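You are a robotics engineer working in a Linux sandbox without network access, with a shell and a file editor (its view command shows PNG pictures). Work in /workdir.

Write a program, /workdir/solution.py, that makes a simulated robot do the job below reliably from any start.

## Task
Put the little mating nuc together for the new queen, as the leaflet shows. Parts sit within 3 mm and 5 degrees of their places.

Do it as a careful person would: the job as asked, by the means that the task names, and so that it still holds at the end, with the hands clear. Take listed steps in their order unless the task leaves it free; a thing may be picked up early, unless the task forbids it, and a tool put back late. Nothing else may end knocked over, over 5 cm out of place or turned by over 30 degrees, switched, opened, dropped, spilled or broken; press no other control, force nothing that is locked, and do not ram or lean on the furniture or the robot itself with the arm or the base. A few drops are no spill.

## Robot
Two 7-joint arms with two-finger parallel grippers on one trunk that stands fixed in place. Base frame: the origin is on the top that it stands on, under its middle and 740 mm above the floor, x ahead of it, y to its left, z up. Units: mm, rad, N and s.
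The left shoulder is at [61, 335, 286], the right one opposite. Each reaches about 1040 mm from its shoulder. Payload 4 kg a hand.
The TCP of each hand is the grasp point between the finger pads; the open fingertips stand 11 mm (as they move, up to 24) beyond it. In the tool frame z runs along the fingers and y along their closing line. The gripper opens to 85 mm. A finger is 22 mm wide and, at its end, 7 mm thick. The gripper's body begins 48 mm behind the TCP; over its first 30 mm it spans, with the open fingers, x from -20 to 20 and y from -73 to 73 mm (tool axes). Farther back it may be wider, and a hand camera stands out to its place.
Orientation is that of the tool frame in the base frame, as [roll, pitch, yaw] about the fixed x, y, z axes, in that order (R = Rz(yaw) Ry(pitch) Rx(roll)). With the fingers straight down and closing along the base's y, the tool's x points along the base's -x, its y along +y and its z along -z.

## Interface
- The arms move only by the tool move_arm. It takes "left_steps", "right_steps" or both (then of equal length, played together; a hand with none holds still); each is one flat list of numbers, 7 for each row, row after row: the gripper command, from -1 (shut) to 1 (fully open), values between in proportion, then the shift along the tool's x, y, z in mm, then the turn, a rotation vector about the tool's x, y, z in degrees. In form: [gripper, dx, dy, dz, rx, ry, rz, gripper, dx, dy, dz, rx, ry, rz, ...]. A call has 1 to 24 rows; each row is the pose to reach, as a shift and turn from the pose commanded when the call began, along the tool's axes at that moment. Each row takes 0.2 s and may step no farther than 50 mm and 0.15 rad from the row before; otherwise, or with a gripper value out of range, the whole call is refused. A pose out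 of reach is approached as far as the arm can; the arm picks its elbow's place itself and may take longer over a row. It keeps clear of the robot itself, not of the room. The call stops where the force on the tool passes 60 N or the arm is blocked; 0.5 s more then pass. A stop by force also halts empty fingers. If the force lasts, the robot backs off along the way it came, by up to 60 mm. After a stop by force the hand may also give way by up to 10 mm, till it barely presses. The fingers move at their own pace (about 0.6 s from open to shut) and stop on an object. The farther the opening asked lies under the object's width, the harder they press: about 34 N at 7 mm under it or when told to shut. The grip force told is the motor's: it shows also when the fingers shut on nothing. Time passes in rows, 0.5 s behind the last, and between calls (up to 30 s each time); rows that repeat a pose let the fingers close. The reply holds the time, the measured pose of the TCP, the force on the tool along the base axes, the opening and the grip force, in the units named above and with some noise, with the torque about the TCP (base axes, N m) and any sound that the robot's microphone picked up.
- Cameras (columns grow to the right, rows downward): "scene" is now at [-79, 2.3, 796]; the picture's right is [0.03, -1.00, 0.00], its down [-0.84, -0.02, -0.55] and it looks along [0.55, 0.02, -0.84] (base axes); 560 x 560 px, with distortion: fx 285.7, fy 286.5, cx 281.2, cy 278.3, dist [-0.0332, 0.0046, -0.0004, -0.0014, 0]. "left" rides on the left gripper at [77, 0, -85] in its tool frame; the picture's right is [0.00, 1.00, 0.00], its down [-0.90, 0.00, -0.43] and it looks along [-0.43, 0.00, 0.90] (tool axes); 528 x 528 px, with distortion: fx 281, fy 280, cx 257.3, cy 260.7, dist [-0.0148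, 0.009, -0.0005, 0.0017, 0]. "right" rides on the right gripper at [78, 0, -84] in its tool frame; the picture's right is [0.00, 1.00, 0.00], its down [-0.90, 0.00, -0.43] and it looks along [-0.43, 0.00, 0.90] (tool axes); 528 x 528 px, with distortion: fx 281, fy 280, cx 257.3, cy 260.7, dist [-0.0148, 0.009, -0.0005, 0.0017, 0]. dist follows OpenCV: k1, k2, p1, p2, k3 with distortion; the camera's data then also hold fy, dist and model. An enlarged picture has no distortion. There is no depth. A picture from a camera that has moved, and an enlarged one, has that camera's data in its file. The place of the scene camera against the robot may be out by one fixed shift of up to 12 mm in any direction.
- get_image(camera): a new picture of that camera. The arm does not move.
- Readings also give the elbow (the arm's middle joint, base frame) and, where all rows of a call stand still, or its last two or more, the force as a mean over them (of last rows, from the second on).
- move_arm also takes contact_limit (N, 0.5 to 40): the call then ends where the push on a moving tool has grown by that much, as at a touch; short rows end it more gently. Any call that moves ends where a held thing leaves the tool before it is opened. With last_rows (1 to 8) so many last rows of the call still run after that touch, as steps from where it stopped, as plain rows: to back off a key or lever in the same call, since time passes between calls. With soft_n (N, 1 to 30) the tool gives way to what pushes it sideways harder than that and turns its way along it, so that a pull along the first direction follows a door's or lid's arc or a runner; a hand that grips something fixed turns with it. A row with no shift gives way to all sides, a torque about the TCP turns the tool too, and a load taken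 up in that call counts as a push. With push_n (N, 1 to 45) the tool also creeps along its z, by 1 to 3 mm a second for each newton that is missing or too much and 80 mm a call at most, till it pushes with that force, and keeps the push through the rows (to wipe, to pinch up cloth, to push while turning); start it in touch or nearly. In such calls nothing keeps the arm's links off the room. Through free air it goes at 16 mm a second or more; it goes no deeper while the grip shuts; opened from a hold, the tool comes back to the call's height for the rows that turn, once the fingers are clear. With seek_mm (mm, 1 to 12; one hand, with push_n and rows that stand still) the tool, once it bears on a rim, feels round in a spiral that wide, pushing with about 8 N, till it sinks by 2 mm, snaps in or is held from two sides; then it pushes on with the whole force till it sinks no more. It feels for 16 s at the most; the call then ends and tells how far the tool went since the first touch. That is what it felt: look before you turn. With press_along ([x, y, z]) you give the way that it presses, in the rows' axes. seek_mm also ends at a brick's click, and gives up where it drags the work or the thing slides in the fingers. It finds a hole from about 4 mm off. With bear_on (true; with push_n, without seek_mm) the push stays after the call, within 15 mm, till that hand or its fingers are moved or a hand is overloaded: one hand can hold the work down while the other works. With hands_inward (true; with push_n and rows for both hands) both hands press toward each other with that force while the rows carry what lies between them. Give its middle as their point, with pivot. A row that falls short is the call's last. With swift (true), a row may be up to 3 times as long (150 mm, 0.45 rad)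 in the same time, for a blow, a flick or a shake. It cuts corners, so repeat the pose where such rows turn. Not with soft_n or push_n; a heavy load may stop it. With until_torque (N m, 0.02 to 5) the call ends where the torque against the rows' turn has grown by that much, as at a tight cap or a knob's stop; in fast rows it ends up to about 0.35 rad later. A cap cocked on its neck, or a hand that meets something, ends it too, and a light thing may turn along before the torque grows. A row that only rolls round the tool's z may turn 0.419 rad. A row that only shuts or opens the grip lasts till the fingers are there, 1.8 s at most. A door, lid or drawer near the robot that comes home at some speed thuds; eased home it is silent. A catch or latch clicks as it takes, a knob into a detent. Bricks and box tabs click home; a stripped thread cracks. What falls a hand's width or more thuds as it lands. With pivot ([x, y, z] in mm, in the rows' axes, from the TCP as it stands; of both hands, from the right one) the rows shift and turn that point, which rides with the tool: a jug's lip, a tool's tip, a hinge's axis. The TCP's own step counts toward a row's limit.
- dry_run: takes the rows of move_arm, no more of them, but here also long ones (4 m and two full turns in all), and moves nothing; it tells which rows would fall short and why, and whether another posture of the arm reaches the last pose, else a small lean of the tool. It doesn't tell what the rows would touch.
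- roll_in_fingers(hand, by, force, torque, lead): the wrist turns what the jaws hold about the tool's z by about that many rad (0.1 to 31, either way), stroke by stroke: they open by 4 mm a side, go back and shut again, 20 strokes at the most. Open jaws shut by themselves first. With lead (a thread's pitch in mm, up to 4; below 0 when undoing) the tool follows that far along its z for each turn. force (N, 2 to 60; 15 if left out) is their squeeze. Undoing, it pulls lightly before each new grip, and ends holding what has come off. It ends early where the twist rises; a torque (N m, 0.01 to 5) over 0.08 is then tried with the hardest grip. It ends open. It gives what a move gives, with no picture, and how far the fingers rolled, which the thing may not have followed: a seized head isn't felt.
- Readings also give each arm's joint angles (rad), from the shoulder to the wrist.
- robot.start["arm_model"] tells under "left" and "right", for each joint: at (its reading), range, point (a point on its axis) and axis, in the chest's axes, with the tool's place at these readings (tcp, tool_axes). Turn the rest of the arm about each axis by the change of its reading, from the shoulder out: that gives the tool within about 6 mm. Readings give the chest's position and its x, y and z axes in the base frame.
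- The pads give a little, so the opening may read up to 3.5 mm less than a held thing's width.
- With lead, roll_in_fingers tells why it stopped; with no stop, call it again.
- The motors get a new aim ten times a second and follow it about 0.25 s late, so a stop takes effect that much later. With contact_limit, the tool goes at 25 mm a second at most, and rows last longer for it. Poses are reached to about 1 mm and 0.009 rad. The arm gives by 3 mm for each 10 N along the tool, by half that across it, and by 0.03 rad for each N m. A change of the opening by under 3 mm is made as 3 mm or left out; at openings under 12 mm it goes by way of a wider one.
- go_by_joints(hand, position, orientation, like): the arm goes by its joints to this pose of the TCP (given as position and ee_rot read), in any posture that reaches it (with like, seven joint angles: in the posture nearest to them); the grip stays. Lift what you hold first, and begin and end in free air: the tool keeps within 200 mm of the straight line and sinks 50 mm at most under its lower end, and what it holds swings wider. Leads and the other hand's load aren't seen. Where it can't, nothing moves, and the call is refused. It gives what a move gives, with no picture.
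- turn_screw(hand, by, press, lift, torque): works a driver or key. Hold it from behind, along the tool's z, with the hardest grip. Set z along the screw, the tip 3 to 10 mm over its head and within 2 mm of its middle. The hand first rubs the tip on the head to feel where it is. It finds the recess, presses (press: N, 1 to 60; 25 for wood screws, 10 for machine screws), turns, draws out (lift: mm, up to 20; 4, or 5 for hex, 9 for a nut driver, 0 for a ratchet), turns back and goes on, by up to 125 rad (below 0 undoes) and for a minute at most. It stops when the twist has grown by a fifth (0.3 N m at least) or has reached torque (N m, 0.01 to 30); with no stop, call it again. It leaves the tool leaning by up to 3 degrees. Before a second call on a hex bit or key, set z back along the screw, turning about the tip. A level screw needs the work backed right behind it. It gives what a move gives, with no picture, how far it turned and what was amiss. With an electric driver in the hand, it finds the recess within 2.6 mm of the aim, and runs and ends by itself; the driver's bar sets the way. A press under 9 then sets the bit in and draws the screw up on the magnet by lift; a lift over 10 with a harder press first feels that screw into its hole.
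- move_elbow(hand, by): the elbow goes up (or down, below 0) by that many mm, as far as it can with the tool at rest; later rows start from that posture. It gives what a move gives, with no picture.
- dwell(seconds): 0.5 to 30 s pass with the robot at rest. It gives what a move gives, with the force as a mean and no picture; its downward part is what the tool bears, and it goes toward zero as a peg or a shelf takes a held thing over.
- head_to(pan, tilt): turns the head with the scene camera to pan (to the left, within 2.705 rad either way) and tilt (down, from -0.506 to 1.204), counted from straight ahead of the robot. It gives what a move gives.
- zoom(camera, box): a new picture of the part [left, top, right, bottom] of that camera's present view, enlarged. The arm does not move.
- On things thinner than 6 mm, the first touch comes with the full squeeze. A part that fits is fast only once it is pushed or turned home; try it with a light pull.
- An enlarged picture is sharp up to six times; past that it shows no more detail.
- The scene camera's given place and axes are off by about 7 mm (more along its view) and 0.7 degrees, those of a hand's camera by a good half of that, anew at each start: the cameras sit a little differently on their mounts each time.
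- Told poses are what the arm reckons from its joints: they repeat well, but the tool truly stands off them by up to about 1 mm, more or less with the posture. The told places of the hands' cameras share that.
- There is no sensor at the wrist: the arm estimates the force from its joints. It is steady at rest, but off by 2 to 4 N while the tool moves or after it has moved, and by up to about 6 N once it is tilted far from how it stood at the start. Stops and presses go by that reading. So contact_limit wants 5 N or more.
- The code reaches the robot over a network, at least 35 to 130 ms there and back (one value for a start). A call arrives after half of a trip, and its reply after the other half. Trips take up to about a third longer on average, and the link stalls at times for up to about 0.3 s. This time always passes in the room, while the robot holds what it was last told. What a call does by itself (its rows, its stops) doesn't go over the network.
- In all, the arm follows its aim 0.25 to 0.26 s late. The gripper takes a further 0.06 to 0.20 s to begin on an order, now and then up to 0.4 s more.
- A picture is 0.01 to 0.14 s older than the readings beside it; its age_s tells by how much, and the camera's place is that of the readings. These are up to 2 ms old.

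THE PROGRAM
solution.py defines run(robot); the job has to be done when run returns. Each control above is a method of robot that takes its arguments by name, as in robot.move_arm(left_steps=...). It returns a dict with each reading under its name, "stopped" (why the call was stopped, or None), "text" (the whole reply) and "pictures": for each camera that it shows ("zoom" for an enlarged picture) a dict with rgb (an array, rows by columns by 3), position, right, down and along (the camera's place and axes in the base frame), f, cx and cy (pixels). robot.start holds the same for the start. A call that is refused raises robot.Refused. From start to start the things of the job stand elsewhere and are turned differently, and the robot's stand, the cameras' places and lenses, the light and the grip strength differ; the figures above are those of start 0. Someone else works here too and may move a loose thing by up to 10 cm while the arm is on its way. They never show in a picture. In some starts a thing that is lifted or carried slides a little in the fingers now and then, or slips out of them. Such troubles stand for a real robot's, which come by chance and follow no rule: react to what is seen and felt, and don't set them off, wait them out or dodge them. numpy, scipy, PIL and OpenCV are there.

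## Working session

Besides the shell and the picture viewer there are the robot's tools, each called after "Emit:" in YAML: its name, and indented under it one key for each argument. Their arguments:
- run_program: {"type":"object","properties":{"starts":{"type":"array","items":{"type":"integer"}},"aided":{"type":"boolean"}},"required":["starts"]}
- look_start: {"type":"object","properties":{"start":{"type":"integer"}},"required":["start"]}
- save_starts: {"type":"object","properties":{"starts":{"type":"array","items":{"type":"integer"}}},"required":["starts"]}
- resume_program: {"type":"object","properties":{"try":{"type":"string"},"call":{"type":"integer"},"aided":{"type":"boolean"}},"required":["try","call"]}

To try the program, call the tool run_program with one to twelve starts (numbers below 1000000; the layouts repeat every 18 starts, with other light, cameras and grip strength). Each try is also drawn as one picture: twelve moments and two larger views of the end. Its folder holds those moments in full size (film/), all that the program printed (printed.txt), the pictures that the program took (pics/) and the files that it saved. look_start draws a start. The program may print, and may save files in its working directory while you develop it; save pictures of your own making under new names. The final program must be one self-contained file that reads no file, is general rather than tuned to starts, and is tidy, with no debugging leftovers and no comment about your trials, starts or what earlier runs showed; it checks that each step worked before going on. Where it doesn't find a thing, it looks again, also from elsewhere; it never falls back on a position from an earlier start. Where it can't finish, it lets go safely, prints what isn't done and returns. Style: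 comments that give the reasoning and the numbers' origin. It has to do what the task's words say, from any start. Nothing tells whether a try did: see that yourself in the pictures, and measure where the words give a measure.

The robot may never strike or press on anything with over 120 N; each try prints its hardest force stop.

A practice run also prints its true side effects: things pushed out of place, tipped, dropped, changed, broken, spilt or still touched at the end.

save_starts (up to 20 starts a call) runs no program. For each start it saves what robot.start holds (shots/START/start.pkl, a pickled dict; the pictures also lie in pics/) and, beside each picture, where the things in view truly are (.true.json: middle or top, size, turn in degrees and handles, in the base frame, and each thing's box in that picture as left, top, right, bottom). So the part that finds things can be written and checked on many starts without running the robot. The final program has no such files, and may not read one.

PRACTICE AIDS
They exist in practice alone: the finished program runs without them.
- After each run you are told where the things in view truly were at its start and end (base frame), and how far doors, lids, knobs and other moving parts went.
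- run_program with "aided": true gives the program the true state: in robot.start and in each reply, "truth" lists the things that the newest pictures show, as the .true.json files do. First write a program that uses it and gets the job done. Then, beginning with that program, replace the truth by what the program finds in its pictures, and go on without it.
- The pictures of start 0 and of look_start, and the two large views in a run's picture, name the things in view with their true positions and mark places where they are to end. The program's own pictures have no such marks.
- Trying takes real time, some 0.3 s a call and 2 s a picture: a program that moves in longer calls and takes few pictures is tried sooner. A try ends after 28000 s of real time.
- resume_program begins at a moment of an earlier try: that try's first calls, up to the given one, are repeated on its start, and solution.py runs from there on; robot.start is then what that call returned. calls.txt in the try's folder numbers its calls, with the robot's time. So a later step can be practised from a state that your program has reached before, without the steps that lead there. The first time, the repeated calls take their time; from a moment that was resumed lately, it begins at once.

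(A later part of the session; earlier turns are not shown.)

Emit:
run_program:
  starts: [44,45,46,47,48,49,50,51,52,53]

```text
start 44: the program ran to its end; ended at 796 s after 420 calls; force stops 0; side effects: nuc entrance on the floor; picture: runs/011_start44/film.png
truly, at the start (base frame, mm): nuc body middle [438.0, 57.0, 63.0], turned 45.0 degrees; queen excluder middle [277.0, -275.0, 52.0], turned 45.0 degrees; fondant feeder middle [166.0, -129.0, 46.0], turned -53.0 degrees; comb frame middle [400.0, -152.0, 48.0], turned 45.0 degrees; comb frame middle [359.0, -193.0, 48.0], turned 45.0 degrees; comb frame middle [317.0, -234.0, 48.0], turned 45.0 degrees; entrance slide middle [484.0, -188.0, 7.0], turned 103.0 degrees; vent slide middle [498.0, -64.0, 20.0], turned 165.0 degrees; crown board middle [727.0, 157.0, 28.0], turned 45.0 degrees; cell plug middle [537.0, -6.0, 26.0], turned 170.0 degrees; feed hole cork middle [639.0, 23.0, 33.0], turned 45.0 degrees; nuc roof middle [610.0, 274.0, 36.0], turned 45.0 degrees; nuc leaflet middle [196.0, 209.0, 133.0], turned 38.0 degrees; nuc board middle [470.0, 25.0, 16.0], turned 45.0 degrees
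truly, at the end (base frame, mm): nuc body middle [438.0, 57.0, 63.0], turned 45.0 degrees; queen excluder middle [454.0, 78.0, 64.0], turned 45.0 degrees; fondant feeder middle [480.0, 104.0, 58.0], turned -135.0 degrees; comb frame middle [384.0, 10.0, 67.0], turned 45.0 degrees; comb frame middle [410.0, 34.0, 67.0], turned 45.0 degrees; comb frame middle [436.0, 60.0, 67.0], turned 45.0 degrees; entrance slide middle [-19.0, -613.0, -728.0], turned 97.0 degrees; vent slide middle [526.0, 36.0, 54.0], turned 45.0 degrees; crown board middle [727.0, 157.0, 28.0], turned 45.0 degrees; cell plug middle [537.0, -6.0, 26.0], turned 170.0 degrees; feed hole cork middle [639.0, 23.0, 33.0], turned 45.0 degrees; nuc roof middle [610.0, 274.0, 36.0], turned 45.0 degrees; red t-shirt middle [599.0, 554.0, 32.0], its own corners (two of the hem, then the upper outer ends) [[659.0, 502.0, 1.0], [601.0, 546.0, 1.0], [634.0, 659.0, 1.0], [584.0, 461.0, 1.0]], the middle of its top edge [556.0, 629.0, 5.0], 20% lying open; nuc leaflet middle [196.0, 209.0, 133.0], turned 38.0 degrees
drops {'entrance slide': 0.24, 'crown board': 0.53}
The queen excluder is in.
The feeder is in.
The comb frame is in.
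Trying again: the comb frame has left the fingers
The comb frame is in.
The comb frame is in.
The vent slide is in.
Trying again: the entrance slide has left the fingers
Trying again: the entrance slide is nowhere to be seen
Trying again: the entrance slide is nowhere to be seen
Trying again: the entrance slide is nowhere to be seen
Trying again: the entrance slide is nowhere to be seen
Trying again: the entrance slide is nowhere to be seen
Trying again: the entrance slide is nowhere to be seen
Not done: entrance slide, crown board, cork, cell plug, roof

start 45: the program ran to its end; ended at 615 s after 354 calls; force stops 0; side effects: none; picture: runs/011_start45/film.png
truly, at the start (base frame, mm): nuc body middle [419.0, 100.0, 63.0], turned 90.0 degrees; queen excluder middle [540.0, -248.0, 52.0], turned 90.0 degrees; fondant feeder middle [374.0, -213.0, 46.0], turned -172.0 degrees; comb frame middle [540.0, -75.0, 48.0], turned 90.0 degrees; comb frame middle [540.0, -133.0, 48.0], turned 90.0 degrees; comb frame middle [540.0, -191.0, 48.0], turned 90.0 degrees; entrance slide middle [424.0, -85.0, 12.0], turned -71.0 degrees; vent slide middle [538.0, 108.0, 12.0], turned 2.0 degrees; crown board middle [553.0, 375.0, 28.0], turned 90.0 degrees; cell plug middle [520.0, 168.0, 26.0], turned -38.0 degrees; feed hole cork middle [585.0, 218.0, 33.0], turned 90.0 degrees; nuc roof middle [395.0, 382.0, 36.0], turned 93.0 degrees; nuc board middle [465.0, 100.0, 16.0], turned 90.0 degrees; nuc leaflet middle [178.0, 19.0, 133.0], turned 86.0 degrees
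truly, at the end (base frame, mm): nuc body middle [419.0, 100.0, 63.0], turned 90.0 degrees; comb frame middle [415.0, 28.0, 67.0], turned 90.0 degrees; vent slide middle [497.0, 147.0, 54.0], turned 90.0 degrees; crown board middle [416.0, 99.0, 117.0], turned 90.0 degrees; cell plug middle [416.0, 81.0, 109.0], turned -46.0 degrees; feed hole cork middle [416.0, 162.0, 114.0], turned 91.0 degrees; nuc roof middle [415.0, 99.0, 133.0], turned 90.0 degrees; red t-shirt middle [182.0, 566.0, 32.0], its own corners (two of the hem, then the upper outer ends) [[261.0, 570.0, 1.0], [189.0, 562.0, 1.0], [133.0, 664.0, 1.0], [237.0, 489.0, 1.0]], the middle of its top edge [98.0, 588.0, 5.0], 20% lying open
drops {'roof': 0.2, 'queen excluder': 0.21}
Trying again: the queen excluder has left the fingers
The queen excluder is in.
The feeder is in.
The comb frame is in.
The comb frame is in.
The comb frame is in.
The vent slide is in.
The entrance slide is in.
The crown board is in.
The cork is in.
The cell plug is in.
Trying again: the roof has left the fingers
The roof is in.
The nuc is put together.

start 46: the program ran to its end; ended at 544 s after 332 calls; force stops 0; side effects: none; picture: runs/011_start46/film.png
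truly, at the start (base frame, mm): nuc body middle [438.0, 57.0, 63.0], turned 45.0 degrees; queen excluder middle [277.0, -275.0, 52.0], turned 45.0 degrees; fondant feeder middle [167.0, -34.0, 44.0], turned 49.0 degrees; comb frame middle [400.0, -152.0, 48.0], turned 45.0 degrees; comb frame middle [359.0, -193.0, 48.0], turned 45.0 degrees; comb frame middle [318.0, -234.0, 48.0], turned 45.0 degrees; entrance slide middle [327.0, -106.0, 12.0], turned -49.0 degrees; vent slide middle [545.0, -79.0, 46.0], turned 45.0 degrees; crown board middle [727.0, 157.0, 28.0], turned 45.0 degrees; cell plug middle [549.0, 1.0, 26.0], turned -12.0 degrees; feed hole cork middle [639.0, 23.0, 33.0], turned 45.0 degrees; nuc roof middle [609.0, 274.0, 36.0], turned 45.0 degrees; nuc leaflet middle [281.0, 246.0, 133.0], turned 45.0 degrees; nuc board middle [470.0, 25.0, 16.0], turned 45.0 degrees
truly, at the end (base frame, mm): nuc body middle [438.0, 57.0, 63.0], turned 45.0 degrees; comb frame middle [385.0, 9.0, 67.0], turned 45.0 degrees; comb frame middle [410.0, 35.0, 67.0], turned 45.0 degrees; entrance slide middle [459.0, -31.0, 54.0], turned 45.0 degrees; vent slide middle [527.0, 37.0, 54.0], turned 45.0 degrees; crown board middle [435.0, 59.0, 117.0], turned 45.0 degrees; cell plug middle [423.0, 47.0, 109.0], turned -11.0 degrees; feed hole cork middle [479.0, 105.0, 114.0], turned 45.0 degrees; nuc roof middle [436.0, 61.0, 133.0], turned 45.0 degrees; nuc leaflet middle [281.0, 246.0, 133.0], turned 45.0 degrees; red t-shirt middle [599.0, 554.0, 32.0], its own corners (two of the hem, then the upper outer ends) [[658.0, 502.0, 1.0], [601.0, 546.0, 1.0], [634.0, 659.0, 1.0], [584.0, 461.0, 1.0]], the middle of its top edge [556.0, 629.0, 5.0], 20% lying open
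drops {'cork': 0.64, 'queen excluder': 0.11}
Trying again: the queen excluder has left the fingers
The queen excluder is in.
The feeder is in.
The comb frame is in.
The comb frame is in.
The comb frame is in.
The vent slide is in.
The entrance slide is in.
The crown board is in.
Trying again: the cork has left the fingers
The cell plug is in.
The cork is in.
The roof is in.
The nuc is put together.

start 47: the program ran to its end; ended at 772 s after 319 calls; force stops 0; side effects: none; picture: runs/011_start47/film.png
truly, at the start (base frame, mm): nuc body middle [411.0, 34.0, 63.0], turned -54.0 degrees; queen excluder middle [277.0, -275.0, 52.0], turned 45.0 degrees; fondant feeder middle [160.0, -81.0, 46.0], turned 13.0 degrees; comb frame middle [400.0, -152.0, 48.0], turned 45.0 degrees; comb frame middle [359.0, -193.0, 48.0], turned 45.0 degrees; comb frame middle [318.0, -234.0, 48.0], turned 45.0 degrees; entrance slide middle [585.0, -75.0, 16.0], turned 59.0 degrees; vent slide middle [534.0, 97.0, 12.0], turned 89.0 degrees; crown board middle [727.0, 157.0, 28.0], turned 45.0 degrees; cell plug middle [590.0, -25.0, 28.0], turned 45.0 degrees; feed hole cork middle [639.0, 23.0, 33.0], turned 45.0 degrees; nuc roof middle [609.0, 274.0, 36.0], turned 45.0 degrees; nuc leaflet middle [293.0, 302.0, 133.0], turned 52.0 degrees; nuc board middle [470.0, 25.0, 16.0], turned 45.0 degrees
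truly, at the end (base frame, mm): nuc body middle [423.0, 45.0, 63.0], turned -54.0 degrees; queen excluder middle [441.0, 26.0, 64.0], turned 126.0 degrees; fondant feeder middle [461.0, -4.0, 58.0], turned -54.0 degrees; comb frame middle [383.0, 105.0, 67.0], turned 126.0 degrees; comb frame middle [404.0, 75.0, 67.0], turned 126.0 degrees; comb frame middle [327.0, -12.0, 14.0], turned 36.0 degrees; entrance slide middle [587.0, -73.0, 17.0], turned 55.0 degrees; vent slide middle [536.0, 101.0, 12.0], turned 89.0 degrees; crown board middle [729.0, 161.0, 28.0], turned 45.0 degrees; cell plug middle [593.0, -20.0, 28.0], turned 45.0 degrees; feed hole cork middle [641.0, 28.0, 33.0], turned 45.0 degrees; nuc roof middle [612.0, 279.0, 36.0], turned 45.0 degrees; nuc leaflet middle [293.0, 302.0, 133.0], turned 52.0 degrees; red t-shirt middle [599.0, 554.0, 32.0], its own corners (two of the hem, then the upper outer ends) [[658.0, 502.0, 1.0], [601.0, 546.0, 1.0], [634.0, 659.0, 1.0], [584.0, 461.0, 1.0]], the middle of its top edge [556.0, 629.0, 5.0], 20% lying open
drops {'comb frame': 0.71, 'queen excluder': 0.28}
Trying again: the queen excluder has left the fingers
Trying again: there is no way to take the queen excluder and put it in
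Trying again: the comb frame is caught on something
Trying again: the comb frame has left the fingers
The queen excluder is in.
The feeder is in.
The comb frame is in.
The comb frame is in.
Trying again: there is no way to take the comb frame and put it in
Trying again: there is no way to take the comb frame and put it in
Trying again: there is no way to take the comb frame and put it in
Trying again: there is no way to take the comb frame and put it in
Trying again: there is no way to take the comb frame and put it in
Trying again: there is no way to take the comb frame and put it in
Trying again: the right hand got no proper grip on the comb frame
Not done: comb frame, vent slide, entrance slide, crown board, cork, cell plug, roof

start 48: the program ran to its end; ended at 704 s after 400 calls; force stops 0; side effects: none; picture: runs/011_start48/film.png
truly, at the start (base frame, mm): nuc body middle [423.0, 66.0, 63.0], turned -178.0 degrees; queen excluder middle [551.0, -243.0, 52.0], turned 91.0 degrees; fondant feeder middle [387.0, -212.0, 46.0], turned -113.0 degrees; comb frame middle [547.0, -70.0, 48.0], turned 91.0 degrees; comb frame middle [549.0, -128.0, 48.0], turned 91.0 degrees; comb frame middle [550.0, -186.0, 48.0], turned 91.0 degrees; entrance slide middle [438.0, -96.0, 12.0], turned 153.0 degrees; vent slide middle [432.0, 193.0, 12.0], turned -82.0 degrees; crown board middle [551.0, 381.0, 28.0], turned 91.0 degrees; cell plug middle [565.0, 171.0, 26.0], turned -74.0 degrees; feed hole cork middle [586.0, 224.0, 33.0], turned 91.0 degrees; nuc roof middle [385.0, 377.0, 36.0], turned 91.0 degrees; nuc board middle [469.0, 104.0, 16.0], turned 91.0 degrees; nuc leaflet middle [169.0, 58.0, 133.0], turned 91.0 degrees
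truly, at the end (base frame, mm): nuc body middle [423.0, 66.0, 63.0], turned -178.0 degrees; queen excluder middle [397.0, 61.0, 64.0], turned 2.0 degrees; fondant feeder middle [359.0, 60.0, 58.0], turned -178.0 degrees; comb frame middle [494.0, 66.0, 67.0], turned 2.0 degrees; comb frame middle [459.0, 64.0, 67.0], turned 2.0 degrees; comb frame middle [423.0, 63.0, 67.0], turned 2.0 degrees; entrance slide middle [468.0, 145.0, 54.0], turned -178.0 degrees; vent slide middle [372.0, 142.0, 54.0], turned -178.0 degrees; crown board middle [422.0, 62.0, 117.0], turned -178.0 degrees; cell plug middle [440.0, 62.0, 109.0], turned -84.0 degrees; feed hole cork middle [586.0, 225.0, 33.0], turned 90.0 degrees; nuc roof middle [385.0, 377.0, 36.0], turned 91.0 degrees; red t-shirt middle [182.0, 566.0, 32.0], its own corners (two of the hem, then the upper outer ends) [[261.0, 570.0, 1.0], [189.0, 562.0, 1.0], [133.0, 664.0, 1.0], [237.0, 489.0, 1.0]], the middle of its top edge [98.0, 588.0, 5.0], 20% lying open
drops {'cork': 0.29, 'entrance slide': 0.09}
The queen excluder is in.
The feeder is in.
The comb frame is in.
The comb frame is in.
The comb frame is in.
The vent slide is in.
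Trying again: the entrance slide has left the fingers
The entrance slide is in.
The crown board is in.
Trying again: the cork has left the fingers
The cell plug is in.
Trying again: the left hand got no proper grip on the cork
Trying again: the left hand got no proper grip on the cork
Trying again: the left hand got no proper grip on the cork
Trying again: the left hand got no proper grip on the cork
Trying again: the left hand got no proper grip on the cork
Trying again: the left hand got no proper grip on the cork
Not done: cork, roof

start 49: the program ran to its end; ended at 966 s after 518 calls; force stops 0; side effects: none; picture: runs/011_start49/film.png
truly, at the start (base frame, mm): nuc body middle [419.0, 88.0, 63.0], turned 48.0 degrees; queen excluder middle [289.0, -264.0, 52.0], turned 46.0 degrees; fondant feeder middle [146.0, -56.0, 44.0], turned -50.0 degrees; comb frame middle [409.0, -139.0, 48.0], turned 46.0 degrees; comb frame middle [369.0, -181.0, 48.0], turned 46.0 degrees; comb frame middle [329.0, -223.0, 48.0], turned 46.0 degrees; entrance slide middle [594.0, -38.0, 21.0], turned 104.0 degrees; vent slide middle [509.0, -38.0, 21.0], turned -175.0 degrees; crown board middle [731.0, 176.0, 28.0], turned 46.0 degrees; cell plug middle [567.0, 1.0, 26.0], turned -47.0 degrees; feed hole cork middle [645.0, 41.0, 33.0], turned 46.0 degrees; nuc roof middle [612.0, 291.0, 36.0], turned 46.0 degrees; nuc leaflet middle [256.0, 244.0, 133.0], turned 42.0 degrees; nuc board middle [477.0, 39.0, 16.0], turned 46.0 degrees
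truly, at the end (base frame, mm): nuc body middle [419.0, 88.0, 63.0], turned 48.0 degrees; queen excluder middle [433.0, 109.0, 64.0], turned 48.0 degrees; fondant feeder middle [459.0, 138.0, 58.0], turned -132.0 degrees; comb frame middle [368.0, 38.0, 67.0], turned 48.0 degrees; comb frame middle [392.0, 64.0, 67.0], turned 48.0 degrees; comb frame middle [416.0, 90.0, 67.0], turned 48.0 degrees; entrance slide middle [444.0, 1.0, 54.0], turned 48.0 degrees; vent slide middle [509.0, 71.0, 54.0], turned 48.0 degrees; crown board middle [415.0, 91.0, 117.0], turned 48.0 degrees; cell plug middle [403.0, 78.0, 109.0], turned -57.0 degrees; feed hole cork middle [458.0, 137.0, 114.0], turned 48.0 degrees; nuc roof middle [531.0, 220.0, 94.0], turned 48.0 degrees; nuc leaflet middle [256.0, 244.0, 133.0], turned 42.0 degrees; red t-shirt middle [599.0, 554.0, 32.0], its own corners (two of the hem, then the upper outer ends) [[658.0, 502.0, 1.0], [601.0, 546.0, 1.0], [634.0, 659.0, 1.0], [584.0, 461.0, 1.0]], the middle of its top edge [556.0, 629.0, 5.0], 20% lying open
drops {'cell plug': 0.25, 'roof': 0.67}
The queen excluder is in.
The feeder is in.
The comb frame is in.
The comb frame is in.
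The comb frame is in.
The vent slide is in.
Trying again: the entrance slide can't be put in as it was held
The entrance slide is in.
The crown board is in.
The cork is in.
Trying again: the cell plug has left the fingers
The cell plug is in.
Trying again: the roof has left the fingers
Trying again: the roof is nowhere to be seen
Trying again: the roof is nowhere to be seen
Trying again: the roof is nowhere to be seen
Trying again: the roof is nowhere to be seen
Trying again: the roof is nowhere to be seen
Trying again: the roof is nowhere to be seen
Not done: roof

start 50: the program ran to its end; ended at 782 s after 456 calls; force stops 0; side effects: none; picture: runs/011_start50/film.png
truly, at the start (base frame, mm): nuc body middle [423.0, 82.0, 63.0], turned 79.0 degrees; queen excluder middle [544.0, -241.0, 52.0], turned 91.0 degrees; fondant feeder middle [404.0, -141.0, 46.0], turned 92.0 degrees; comb frame middle [540.0, -67.0, 48.0], turned 91.0 degrees; comb frame middle [541.0, -125.0, 48.0], turned 91.0 degrees; comb frame middle [543.0, -183.0, 48.0], turned 91.0 degrees; entrance slide middle [633.0, -67.0, 9.0], turned -137.0 degrees; vent slide middle [588.0, 89.0, 46.0], turned 91.0 degrees; crown board middle [544.0, 383.0, 28.0], turned 91.0 degrees; cell plug middle [546.0, 87.0, 26.0], turned -19.0 degrees; feed hole cork middle [579.0, 227.0, 33.0], turned 91.0 degrees; nuc roof middle [378.0, 380.0, 36.0], turned 91.0 degrees; nuc leaflet middle [178.0, 24.0, 133.0], turned 90.0 degrees; nuc board middle [462.0, 106.0, 16.0], turned 91.0 degrees
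truly, at the end (base frame, mm): nuc body middle [423.0, 82.0, 63.0], turned 78.0 degrees; comb frame middle [413.0, 47.0, 67.0], turned -102.0 degrees; comb frame middle [404.0, 12.0, 67.0], turned 78.0 degrees; entrance slide middle [489.0, 19.0, 54.0], turned 78.0 degrees; vent slide middle [509.0, 113.0, 54.0], turned 78.0 degrees; crown board middle [419.0, 82.0, 117.0], turned 78.0 degrees; cell plug middle [416.0, 64.0, 109.0], turned -17.0 degrees; feed hole cork middle [432.0, 143.0, 114.0], turned 67.0 degrees; nuc roof middle [419.0, 82.0, 133.0], turned 78.0 degrees; red t-shirt middle [182.0, 566.0, 32.0], its own corners (two of the hem, then the upper outer ends) [[261.0, 570.0, 1.0], [189.0, 562.0, 1.0], [133.0, 664.0, 1.0], [237.0, 489.0, 1.0]], the middle of its top edge [98.0, 588.0, 5.0], 20% lying open
drops {'comb frame': 0.82, 'queen excluder': 0.78}
Trying again: the queen excluder has left the fingers
The queen excluder is in.
The feeder is in.
Trying again: the comb frame has left the fingers
Trying again: the comb frame has left the fingers
The comb frame is in.
Trying again: the comb frame has left the fingers
The comb frame is in.
The comb frame is in.
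The vent slide is in.
The entrance slide is in.
The crown board is in.
The cork is in.
The cell plug is in.
The roof is in.
The nuc is put together.

start 51: the program ran to its end; ended at 938 s after 465 calls; force stops 0; side effects: none; picture: runs/011_start51/film.png
truly, at the start (base frame, mm): nuc body middle [461.0, 59.0, 63.0], turned -148.0 degrees; queen excluder middle [277.0, -275.0, 52.0], turned 45.0 degrees; fondant feeder middle [179.0, -71.0, 46.0], turned 36.0 degrees; comb frame middle [400.0, -152.0, 48.0], turned 45.0 degrees; comb frame middle [359.0, -193.0, 48.0], turned 45.0 degrees; comb frame middle [317.0, -234.0, 48.0], turned 45.0 degrees; entrance slide middle [505.0, -171.0, 12.0], turned -48.0 degrees; vent slide middle [545.0, -79.0, 46.0], turned 45.0 degrees; crown board middle [727.0, 157.0, 28.0], turned 45.0 degrees; cell plug middle [590.0, -25.0, 28.0], turned 45.0 degrees; feed hole cork middle [639.0, 23.0, 33.0], turned 45.0 degrees; nuc roof middle [610.0, 274.0, 36.0], turned 45.0 degrees; nuc leaflet middle [284.0, 284.0, 133.0], turned 38.0 degrees; nuc board middle [470.0, 25.0, 16.0], turned 45.0 degrees
truly, at the end (base frame, mm): nuc body middle [461.0, 59.0, 63.0], turned -148.0 degrees; queen excluder middle [442.0, 42.0, 64.0], turned -147.0 degrees; fondant feeder middle [411.0, 22.0, 58.0], turned 33.0 degrees; comb frame middle [524.0, 94.0, 67.0], turned 32.0 degrees; comb frame middle [494.0, 75.0, 67.0], turned 32.0 degrees; comb frame middle [465.0, 55.0, 67.0], turned 32.0 degrees; entrance slide middle [461.0, 151.0, 54.0], turned -148.0 degrees; vent slide middle [380.0, 99.0, 54.0], turned -147.0 degrees; crown board middle [464.0, 55.0, 117.0], turned -148.0 degrees; cell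 plug middle [591.0, -24.0, 28.0], turned 55.0 degrees; feed hole cork middle [410.0, 21.0, 114.0], turned 33.0 degrees; nuc roof middle [610.0, 274.0, 36.0], turned 45.0 degrees; nuc leaflet middle [284.0, 284.0, 133.0], turned 38.0 degrees; red t-shirt middle [599.0, 554.0, 32.0], its own corners (two of the hem, then the upper outer ends) [[659.0, 502.0, 1.0], [601.0, 546.0, 1.0], [634.0, 659.0, 1.0], [584.0, 461.0, 1.0]], the middle of its top edge [556.0, 629.0, 5.0], 20% lying open
drops {'cell plug': 0.5, 'queen excluder': 0.61}
Trying again: the queen excluder has left the fingers
The queen excluder is in.
The feeder is in.
The comb frame is in.
The comb frame is in.
The comb frame is in.
The vent slide is in.
The entrance slide is in.
The crown board is in.
The cork is in.
Trying again: the cell plug has left the fingers
Trying again: the cell plug is nowhere to be seen
Trying again: the cell plug is nowhere to be seen
Trying again: the cell plug is nowhere to be seen
Trying again: the cell plug is nowhere to be seen
Trying again: the cell plug is nowhere to be seen
Trying again: the cell plug is nowhere to be seen
Not done: cell plug, roof

start 52: the program ran to its end; ended at 727 s after 414 calls; force stops 0; side effects: none; picture: runs/011_start52/film.png
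truly, at the start (base frame, mm): nuc body middle [438.0, 65.0, 63.0], turned -176.0 degrees; queen excluder middle [540.0, -248.0, 52.0], turned 90.0 degrees; fondant feeder middle [408.0, -266.0, 46.0], turned 52.0 degrees; comb frame middle [540.0, -75.0, 48.0], turned 90.0 degrees; comb frame middle [540.0, -133.0, 48.0], turned 90.0 degrees; comb frame middle [540.0, -191.0, 48.0], turned 90.0 degrees; entrance slide middle [618.0, 138.0, 13.0], turned 138.0 degrees; vent slide middle [445.0, 204.0, 12.0], turned 120.0 degrees; crown board middle [553.0, 375.0, 28.0], turned 90.0 degrees; cell plug middle [529.0, 182.0, 26.0], turned 126.0 degrees; feed hole cork middle [585.0, 218.0, 33.0], turned 90.0 degrees; nuc roof middle [387.0, 375.0, 36.0], turned 90.0 degrees; nuc board middle [465.0, 100.0, 16.0], turned 90.0 degrees; nuc leaflet middle [170.0, -2.0, 133.0], turned 94.0 degrees
truly, at the end (base frame, mm): nuc body middle [438.0, 65.0, 63.0], turned -176.0 degrees; comb frame middle [509.0, 67.0, 67.0], turned 4.0 degrees; comb frame middle [474.0, 63.0, 67.0], turned 4.0 degrees; entrance slide middle [480.0, 145.0, 54.0], turned -176.0 degrees; vent slide middle [384.0, 139.0, 54.0], turned -176.0 degrees; crown board middle [438.0, 61.0, 117.0], turned -176.0 degrees; cell plug middle [457.0, 63.0, 109.0], turned 141.0 degrees; feed hole cork middle [375.0, 57.0, 114.0], turned 93.0 degrees; nuc roof middle [439.0, 60.0, 133.0], turned 4.0 degrees; red t-shirt middle [182.0, 566.0, 32.0], its own corners (two of the hem, then the upper outer ends) [[261.0, 570.0, 1.0], [189.0, 562.0, 1.0], [133.0, 664.0, 1.0], [237.0, 489.0, 1.0]], the middle of its top edge [98.0, 588.0, 5.0], 20% lying open
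drops {'queen excluder': 0.83, 'cell plug': 0.99}
Trying again: the queen excluder is not where it was
Trying again: the queen excluder has left the fingers
The queen excluder is in.
The feeder is in.
The comb frame is in.
The comb frame is in.
The comb frame is in.
The vent slide is in.
Trying again: the entrance slide can't be put in as it was held
The entrance slide is in.
The crown board is in.
The cork is in.
Trying again: the cell plug has left the fingers
The cell plug is in.
The roof is in.
The nuc is put together.

start 53: the program ran to its end; ended at 594 s after 344 calls; force stops 0; side effects: none; picture: runs/011_start53/film.png
truly, at the start (base frame, mm): nuc body middle [391.0, 3.0, 63.0], turned -104.0 degrees; queen excluder middle [540.0, -348.0, 52.0], turned 90.0 degrees; fondant feeder middle [400.0, -306.0, 46.0], turned 119.0 degrees; comb frame middle [540.0, -175.0, 48.0], turned 90.0 degrees; comb frame middle [540.0, -233.0, 48.0], turned 90.0 degrees; comb frame middle [540.0, -291.0, 48.0], turned 90.0 degrees; entrance slide middle [607.0, -115.0, 17.0], turned 106.0 degrees; vent slide middle [525.0, -10.0, 12.0], turned 147.0 degrees; crown board middle [553.0, 275.0, 28.0], turned 90.0 degrees; cell plug middle [585.0, 50.0, 28.0], turned 90.0 degrees; feed hole cork middle [585.0, 118.0, 33.0], turned 90.0 degrees; nuc roof middle [387.0, 275.0, 36.0], turned 90.0 degrees; nuc leaflet middle [158.0, -35.0, 133.0], turned 90.0 degrees; nuc board middle [465.0, 0.0, 16.0], turned 90.0 degrees
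truly, at the end (base frame, mm): nuc body middle [391.0, 2.0, 63.0], turned -103.0 degrees; queen excluder middle [389.0, -24.0, 64.0], turned 77.0 degrees; fondant feeder middle [380.0, -60.0, 58.0], turned 76.0 degrees; comb frame middle [411.0, 72.0, 67.0], turned 77.0 degrees; comb frame middle [403.0, 37.0, 67.0], turned 77.0 degrees; comb frame middle [396.0, 1.0, 67.0], turned 77.0 degrees; entrance slide middle [326.0, 67.0, 54.0], turned -103.0 degrees; vent slide middle [304.0, -27.0, 54.0], turned -103.0 degrees; crown board middle [395.0, 2.0, 117.0], turned -103.0 degrees; cell plug middle [399.0, 19.0, 109.0], turned 77.0 degrees; feed hole cork middle [380.0, -59.0, 114.0], turned 76.0 degrees; nuc roof middle [396.0, 1.0, 133.0], turned 77.0 degrees; red t-shirt middle [182.0, 466.0, 32.0], its own corners (two of the hem, then the upper outer ends) [[261.0, 470.0, 1.0], [189.0, 462.0, 1.0], [133.0, 564.0, 1.0], [237.0, 389.0, 1.0]], the middle of its top edge [98.0, 488.0, 5.0], 20% lying open
drops {'crown board': 0.46, 'queen excluder': 0.73}
Trying again: the queen excluder has left the fingers
The queen excluder is in.
The feeder is in.
The comb frame is in.
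The comb frame is in.
The comb frame is in.
The vent slide is in.
The entrance slide is in.
Trying again: the crown board has left the fingers
The crown board is in.
The cork is in.
The cell plug is in.
The roof is in.
The nuc is put together.
```

```bash
cd /workdir; python lg.py 011_start51 | tail -9; n=$(python lg.py 011_start51 | grep -n "cell plug has left" | cut -d: -f1); python lg.py 011_start51 $((n-1))-$((n+1)) 60 full | cut -c1-260
```

```text
8 crown board t 410 435 entries 1 
9 cork t 438 458 entries 2 
10 cell plug t 463 473 entries 0 'the cell plug has left the fingers'
11 cell plug t 474 574 entries 0 'the cell plug is nowhere to be seen'
12 cell plug t 580 650 entries 0 'the cell plug is nowhere to be seen'
13 cell plug t 657 717 entries 0 'the cell plug is nowhere to be seen'
14 cell plug t 723 793 entries 0 'the cell plug is nowhere to be seen'
15 cell plug t 799 863 entries 0 'the cell plug is nowhere to be seen'
16 cell plug t 871 938 entries 0 'the cell plug is nowhere to be seen'

cell plug
== plan cell plug left w 24 40 cost 0.0 (0.0 0.0 46.1|180.0 0.0 120.0) lean 1 2.0s
#274 t463 l travel<reach_for n=8 (591.1 -24.8 111.8|179.6 -0.4 165.0) err [-0. 0.6 -0.1] 0.17 F [-0.8 0.7 0.3] o40.4  v94l 0.53 d0.7 (590.8 -24.9 11.0|0.7 0.2 45.6) inbody (-64.2 135.8 2.3|0.7 0.0 -166.9)
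#276 t464 l close_on n=2 (591.6 -26.4 79.5|179.8 -0.7 165.5) err [ 0.1 -1.1 0.3] 0.11 F [-1.4 0.6 -0.3] o40.4 
#277 t466 l feel_to n=5 (591.1 -24.5 56.7|179.8 -0.8 165.5) err [-0.2 0.7 -0.5] 0.13 F [-0.4 -0.2 1. ] o40.4 
#278 t467 l jaws n=1 (591.3 -24.4 57.0|179.8 -0.8 165.5) err [0.2 0.1 0.3] 0.00 F [-0.4 -0.1 1.1] o23.6 
#279 t468 l feel_to n=3 (591.6 -24.4 72.2|179.8 -0.7 165.5) err [0.3 0. 0.2] 0.11 F [-0.8 1.5 -0.9] o23.6 
#280 t469 l travel n=1 (590.7 -24.7 89.7|179.8 -0.8 165.5) err [-0.6 -0.3 -0.3] 0.06 F [ 0.2 -0.2 0.6] o23.6  v95l 0.44 d0.5 slid (-0.4 -0.1 0.1|-0.0 -0.3 0.0) inbody (-64.2 135.5 34.7|0.5 -0.1 -167.1)
#282 t471 l insert n=4 (591.5 -24.5 181.7|179.8 -0.8 165.5) err [0.8 0.2 0.4] 0.00 F [-1.9 0.5 -0.2] o23.6 
 DROP cell plug (-64.8 135.8 126.7|0.5 -0.1 -167.1)
#283 t473 l insert n=1 (591.3 -24.5 181.6|179.8 -0.8 165.5) err [-0.2 0. -0.1] 0.00 F [-2. 0.5 -0.1] o0.0 STOP exc
!!!! Trouble('the cell plug has left the fingers')

cell plug v96l v97l
 best cell plug spot 0.31 0.24 0.21 0.16 0.04 0.04 0.03 (591.5 -24.3 62.2|-178.2 -1.5 147.7) v98l v99l
 best cell plug inspect 0.24 0.01 0.01 0.00 (591.3 -23.4 63.4|-177.6 1.3 135.1)
 best cell plug inspect 0.26 0.26 0.25 0.25 0.18 0.10 0.09 0.08 0.08 0.08 0.07 0.07 0.06 0.06 0.05 0.05 0.04 0.04 0.04 0.04 0.04 0.03 0.02 0.01 0.01 0.01 0.01 0.01 0.00 0.00 0.00 (590.6 -24.9 63.5|178.7 -0.4 131.4)
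 best cell plug inspect 0.27 0.27 0.25 0.24 0.17 0.14 0.10 0.07 0.07 0.07 0.06 0.06 0.05 0.05 0.05 0.05 0.04 0.04 0.03 0.03 0.03 0.03 0.02 0.02 0.02 0.02 0.02 0.01 0.01 0.01 0.01 (590.9 -24.6 63.2|179.9 -0.3 133.7) v100l v101l
 best cell plug inspect 0.25 0.20 0.01 0.00 (592.7 -24.4 63.1|178.1 -4.9 -157.5)
 best cell plug inspect 0.25 0.24 0.13 0.10 0.09 0.08 0.07 0.07 0.07 0.07 0.07 0.07 0.06 0.06 0.06 0.06 0.05 0.05 0.05 0.05 0.05 0.04 0.03 0.03 0.02 0.02 0.02 0.01 0.01 0.01 0.01 (592.7 -24.3 63.0|178.1 -4.9 -156.1)
 best cell plug inspect 0.25 0.25 0.13 0.11 0.09 0.08 0.08 0.08 0.07 0.07 0.07 0.07 0.06 0.06 0.06 0.06 0.05 0.05 0.05 0.05 0.04 0.04 0.04 0.04 0.02 0.02 0.01 0.01 0.01 0.01 0.01 (592.8 -24.4 63.0|177.5 -4.9 -152.0) v102r v103r v104r v105l v106l v107l v108s
 best cell plug spot 0.06 0.06 0.04 0.03 0.02 0.02 0.01 (588.8 -24.0 10.4|3.4 1.6 40.3) v109r v110r
 best cell plug inspect 0.02 0.00 0.00 0.00 (590.5 -24.5 11.4|0.0 0.0 39.5)
 best cell plug inspect 0.02 0.01 0.01 0.01 0.00 0.00 0.00 0.00 0.00 0.00 0.00 0.00 0.00 0.00 0.00 0.00 0.00 0.00 0.00 0.00 0.00 0.00 0.00 0.00 0.00 0.00 0.00 0.00 0.00 0.00 0.00 (590.5 -24.4 11.4|0.3 -0.3 38.5)
 best cell plug inspect 0.02 0.01 0.01 0.01 0.01 0.01 0.00 0.00 0.00 0.00 0.00 0.00 0.00 0.00 0.00 0.00 0.00 0.00 0.00 0.00 0.00 0.00 0.00 0.00 0.00 0.00 0.00 0.00 0.00 0.00 0.00 (590.5 -24.4 11.4|0.2 -0.3 38.4) v111r v112r
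 best cell plug inspect 0.02 0.01 0.00 0.00 (590.4 -24.4 11.1|0.1 0.1 -8.2)
 best cell plug inspect 0.02 0.02 0.02 0.01 0.01 0.01 0.01 0.00 0.00 0.00 0.00 0.00 0.00 0.00 0.00 0.00 0.00 0.00 0.00 0.00 0.00 0.00 0.00 0.00 0.00 0.00 0.00 0.00 0.00 0.00 0.00 (591.1 -25.2 11.4|-1.1 -1.3 -8.3)
 best cell plug inspect 0.02 0.02 0.02 0.01 0.01 0.01 0.01 0.00 0.00 0.00 0.00 0.00 0.00 0.00 0.00 0.00 0.00 0.00 0.00 0.00 0.00 0.00 0.00 0.00 0.00 0.00 0.00 0.00 0.00 0.00 0.00 (591.1 -25.2 11.4|-1.2 -1.3 -6.6)
!!!! Trouble('the cell plug is nowhere to be seen')

cell plug v113r v114r v115r v116l v117l v118l v119s
 best cell plug spot 0.10 0.08 0.07 0.06 0.04 0.03 0.02 (589.3 -24.6 10.7|1.5 1.9 43.9) v120r v121r
 best cell plug inspect 0.02 0.01 0.01 0.01 (591.4 -24.8 11.3|-1.8 -1.0 43.3)
 best cell plug inspect 0.02 0.02 0.02 0.01 0.01 0.01 0.01 0.01 0.00 0.00 0.00 0.00 0.00 0.00 0.00 0.00 0.00 0.00 0.00 0.00 0.00 0.00 0.00 0.00 0.00 0.00 0.00 0.00 0.00 0.00 0.00 (597.6 -40.5 24.6|-39.3 15.1 37.5)
 best cell plug inspect 0.02 0.02 0.02 0.02 0.02 0.02 0.01 0.01 0.01 0.01 0.01 0.01 0.01 0.01 0.01 0.01 0.01 0.01 0.00 0.00 0.00 0.00 0.00 0.00 0.00 0.00 0.00 0.00 0.00 0.00 0.00 (594.1 -12.9 33.1|63.6 -53.9 23.6) v122r v123r
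 best cell plug inspect 0.00 0.00 0.00 0.00 (581.2 -26.9 52.5|-172.6 32.7 -139.0)
 best cell plug inspect 0.10 0.08 0.06 0.05 0.04 0.04 0.04 0.04 0.04 0.02 0.01 0.01 0.01 0.01 0.01 0.01 0.01 0.01 0.01 0.01 0.00 0.00 0.00 0.00 0.00 0.00 0.00 0.00 0.00 0.00 0.00 (598.6 -14.8 34.0|-48.4 -34.4 114.4)
 best cell plug inspect 0.12 0.11 0.09 0.08 0.08 0.07 0.07 0.06 0.06 0.06 0.06 0.06 0.05 0.05 0.04 0.03 0.03 0.03 0.03 0.03 0.03 0.02 0.01 0.01 0.01 0.01 0.01 0.00 0.00 0.00 0.00 (598.9 -18.0 36.4|-46.5 -29.3 109.0)
!!!! Trouble('the cell plug is nowhere to be seen')
```

```bash
cd /workdir; n=$(python lg.py 011_start49 | grep -n "roof has left" | cut -d: -f1); python lg.py 011_start49 $((n-1))-$((n+1)) 60 full | cut -c1-260; cat ov.py ov1.py
```

```text
roof
== plan roof left w 16 32 cost 0.0 (0.0 0.0 61.4|180.0 0.0 180.0) lean 0 0.1s
#329 t585 l travel<reach_for n=10 (610.7 292.8 125.3|179.9 -0.4 -133.7) err [-0.5 0.7 0. ] 0.44 F [-0.3 -0.2 -1.1] o31.6  v111l 0.58 d0.7 (611.4 291.6 8.7|-0.0 0.1 46.0) inbody (279.8 -8.9 -0.3|0.0 0.1 -1.6)
#331 t586 l close_on n=2 (611.4 291.5 91.9|-179.6 0.0 -133.8) err [-0.1 -0.3 -0.3] 0.43 F [ 1.6 -1.1 0.1] o31.6 
#332 t587 l feel_to n=5 (611.2 292.0 70.3|-179.6 0.0 -133.8) err [-0.1 0.2 0.1] 0.00 F [ 0.2 -2. -1.9] o31.6 
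#333 t588 l jaws n=1 (611.2 291.9 70.4|-179.6 0.0 -134.2) err [ 0. -0.1 0.1] 0.40 F [ 0.8 -1.5 -0.8] o16.0 
#334 t590 l feel_to n=3 (611.4 291.9 85.7|-179.6 0.0 -134.3) err [0.2 0. 0.3] 0.11 F [-0.7 -0.3 -3. ] o16.0 
#335 t590 l travel n=1 (611.7 292.0 95.2|-179.7 -0.1 -133.8) err [ 0.5 0.1 -0.2] 0.43 F [-0.1 -0.6 -3.6] o16.0  v112l 0.54 d0.6 slid (-0.0 0.1 -0.1|-0.1 0.0 -0.1) inbody (280.1 -9.1 24.8|-0.2 0.1 -1.3)
#337 t593 l insert n=7 (526.4 205.9 207.6|-179.7 0.3 -133.2) err [-1.5 -0. -0.3] 0.36 F [ 0.3 0.4 -1.9] o16.0 
 DROP roof (159.4 -4.2 137.2|-0.2 -0.3 -0.8)
#338 t595 l insert n=1 (526.8 205.8 207.4|-179.7 0.2 -133.2) err [ 0.4 -0.1 -0.2] 0.06 F [ 0.4 0.6 -0.2] o0.0 STOP exc
!!!! Trouble('the roof has left the fingers')

roof v113l v114l
 best roof spot 0.10 0.07 0.01 0.01 0.00 0.00 (520.2 208.7 72.3|-0.5 -32.4 -131.8) v115l v116l
 best roof inspect 0.02 0.01 0.00 0.00 (520.8 209.8 72.6|-0.1 -33.3 -132.0)
 best roof inspect 0.02 0.02 (520.8 209.8 72.5|-0.1 -33.3 -132.0)
 best roof inspect 0.02 0.02 (520.8 209.8 72.5|-0.1 -33.3 -132.0) v117l v118l
 best roof inspect 0.02 0.01 0.00 0.00 (520.8 209.8 72.4|0.5 33.3 48.0)
 best roof inspect 0.02 0.02 (520.9 209.8 72.4|0.5 33.3 48.0)
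 best roof inspect 0.02 0.02 (520.9 209.8 72.4|0.5 33.3 48.0) v119r v120r v121r v122l v123l v124l v125s
 best roof spot 0.18 0.08 0.04 0.04 0.01 0.00 (532.3 222.5 99.9|179.8 -33.0 -132.0) v126l v127l
 best roof inspect 0.02 0.02 0.02 0.00 (533.2 222.8 99.5|179.5 -33.2 -132.0)
 best roof inspect 0.02 0.02 (533.1 222.8 99.5|179.5 -33.1 -132.0)
 best roof inspect 0.02 0.02 (533.2 222.8 99.5|179.5 -33.1 -132.0) v128l v129l
 best roof inspect 0.03 0.01 0.00 0.00 (585.8 198.2 53.7|178.3 6.0 139.2)
 best roof inspect 0.04 0.04 (586.0 197.8 53.2|-178.0 -6.1 -40.7)
 best roof inspect 0.04 0.03 (585.9 197.9 53.2|-178.0 -6.1 -40.7)
!!!! Trouble('the roof is nowhere to be seen')

roof v130r v131r v132r v133l v134l v135l v136s
 best roof spot 0.10 0.10 0.03 0.01 0.00 0.00 (583.7 208.1 56.6|164.8 0.1 -42.1) v137l v138l
 best roof inspect 0.08 0.00 0.00 0.00 (583.8 209.1 59.0|163.0 0.0 -42.0)
 best roof inspect 0.09 0.09 (583.4 209.7 59.6|162.6 0.0 -42.0)
 best roof inspect 0.09 0.09 (583.3 209.8 59.6|162.6 0.0 -42.0) v139l v140l
 best roof inspect 0.11 0.01 0.00 0.00 (577.7 214.9 61.4|-162.1 0.2 137.9)
 best roof inspect 0.11 0.11 (576.9 216.0 62.1|-161.5 0.3 137.9)
 best roof inspect 0.11 0.11 (576.4 216.8 62.7|-161.0 0.2 137.9)
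!!!! Trouble('the roof is nowhere to be seen')

from dev import *
SHAPES=[BOARD,LEAFLET,BODY]+[p.shape for st in list_steps() for p in st]
def things_of(state):
    L=[Thing(sh,T,h) for sh,(T,h) in zip(SHAPES,state)]
    for t in L:
        if t.holder=='body': t.holder=L[2]
    return L
def getview(d,n,cams=None):
    k=pickle.load(open(f'{d}/v{n:03d}.pk','rb')); c=Camera(k['camera']) if cams is None else cams[k['camera']]
    if cams is None: c.mount,c.cast=k['mount'],k['cast']
    T=k['told']; v=View(dict(rgb=cv2.imread(f'{d}/v{n:03d}.png')[:,:,::-1],f=k['f'],cx=k['centre'][0]+.5,cy=k['centre'][1]+.5,position=T[:3,3],right=T[:3,0],down=T[:3,1],along=T[:3,2]),c,k['tools'],k['openings'],k['balls'])
    v.before=things_of(k['state']); p=f'{d}/s{n:03d}.pk'; v.after=things_of(pickle.load(open(p,'rb'))) if os.path.exists(p) else v.before; v.n=n
    return v
if __name__=='__main__':
    a=sys.argv[1:]; raw='raw' in a; sv='sv' in a; sc=1.5 if 'big' in a else 1; ims=[]
    for x in a:
        if x in('raw','sv','big'): continue
        if not x.isdigit(): d=x if x[0]=='/' else 'runs/'+x; continue
        if sv:
            st,m=pickle.load(open(d+'/survey.pk','rb')); cams=newmounts()
            for c in cams: cams[c].mount,cams[c].cast=m[c]
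            v=getview(d,int(x),cams); L=things_of(st)
        else: v=getview(d,int(x)); L=v.after
        L=[t for t in L if t.T is not None]
        ims.append(label(overlay(v,[] if raw else [t for t in L if sv or t.shape not in(BOARD,LEAFLET)],L,sc),x))
    montage(ims,2 if sc>1 or len(ims)==4 else min(3,len(ims)))
# ov1.py RUN part n... : only this part's outline, cropped round it
from ov import *
names=['board','leaflet','body','queen','feeder','f1','f2','f3','vent','entrance','crown','cork','plug','roof']
a=sys.argv[1:]; ims=[]
for x in a:
    if x in names: k=names.index(x); continue
    if not x.isdigit(): d=x if x[0]=='/' else 'runs/'+x; continue
    v=getview(d,int(x)); L=v.after; t=L[k]; L=[u for u in L if u.T is not None]
    im=overlay(v,[t],L,2); c,dep=v.project(apply(t.place(v.tools),t.shape.middle)); r=2*(t.shape.radius*1.3+15)*v.f/dep
    M=np.array([[200/r,0,200-2*c[0]*200/r],[0,200/r,200-2*c[1]*200/r]]); ims.append(label(cv2.warpAffine(im,M,(400,400)),x))
montage(ims,min(4,len(ims)))
```

```bash
cd /workdir; export OMP_NUM_THREADS=1 OPENBLAS_NUM_THREADS=1; python ov1.py 011_start51 plug 98 99 100 101 011_start49 roof 115 116 126 127
```

```text
(no output)
```

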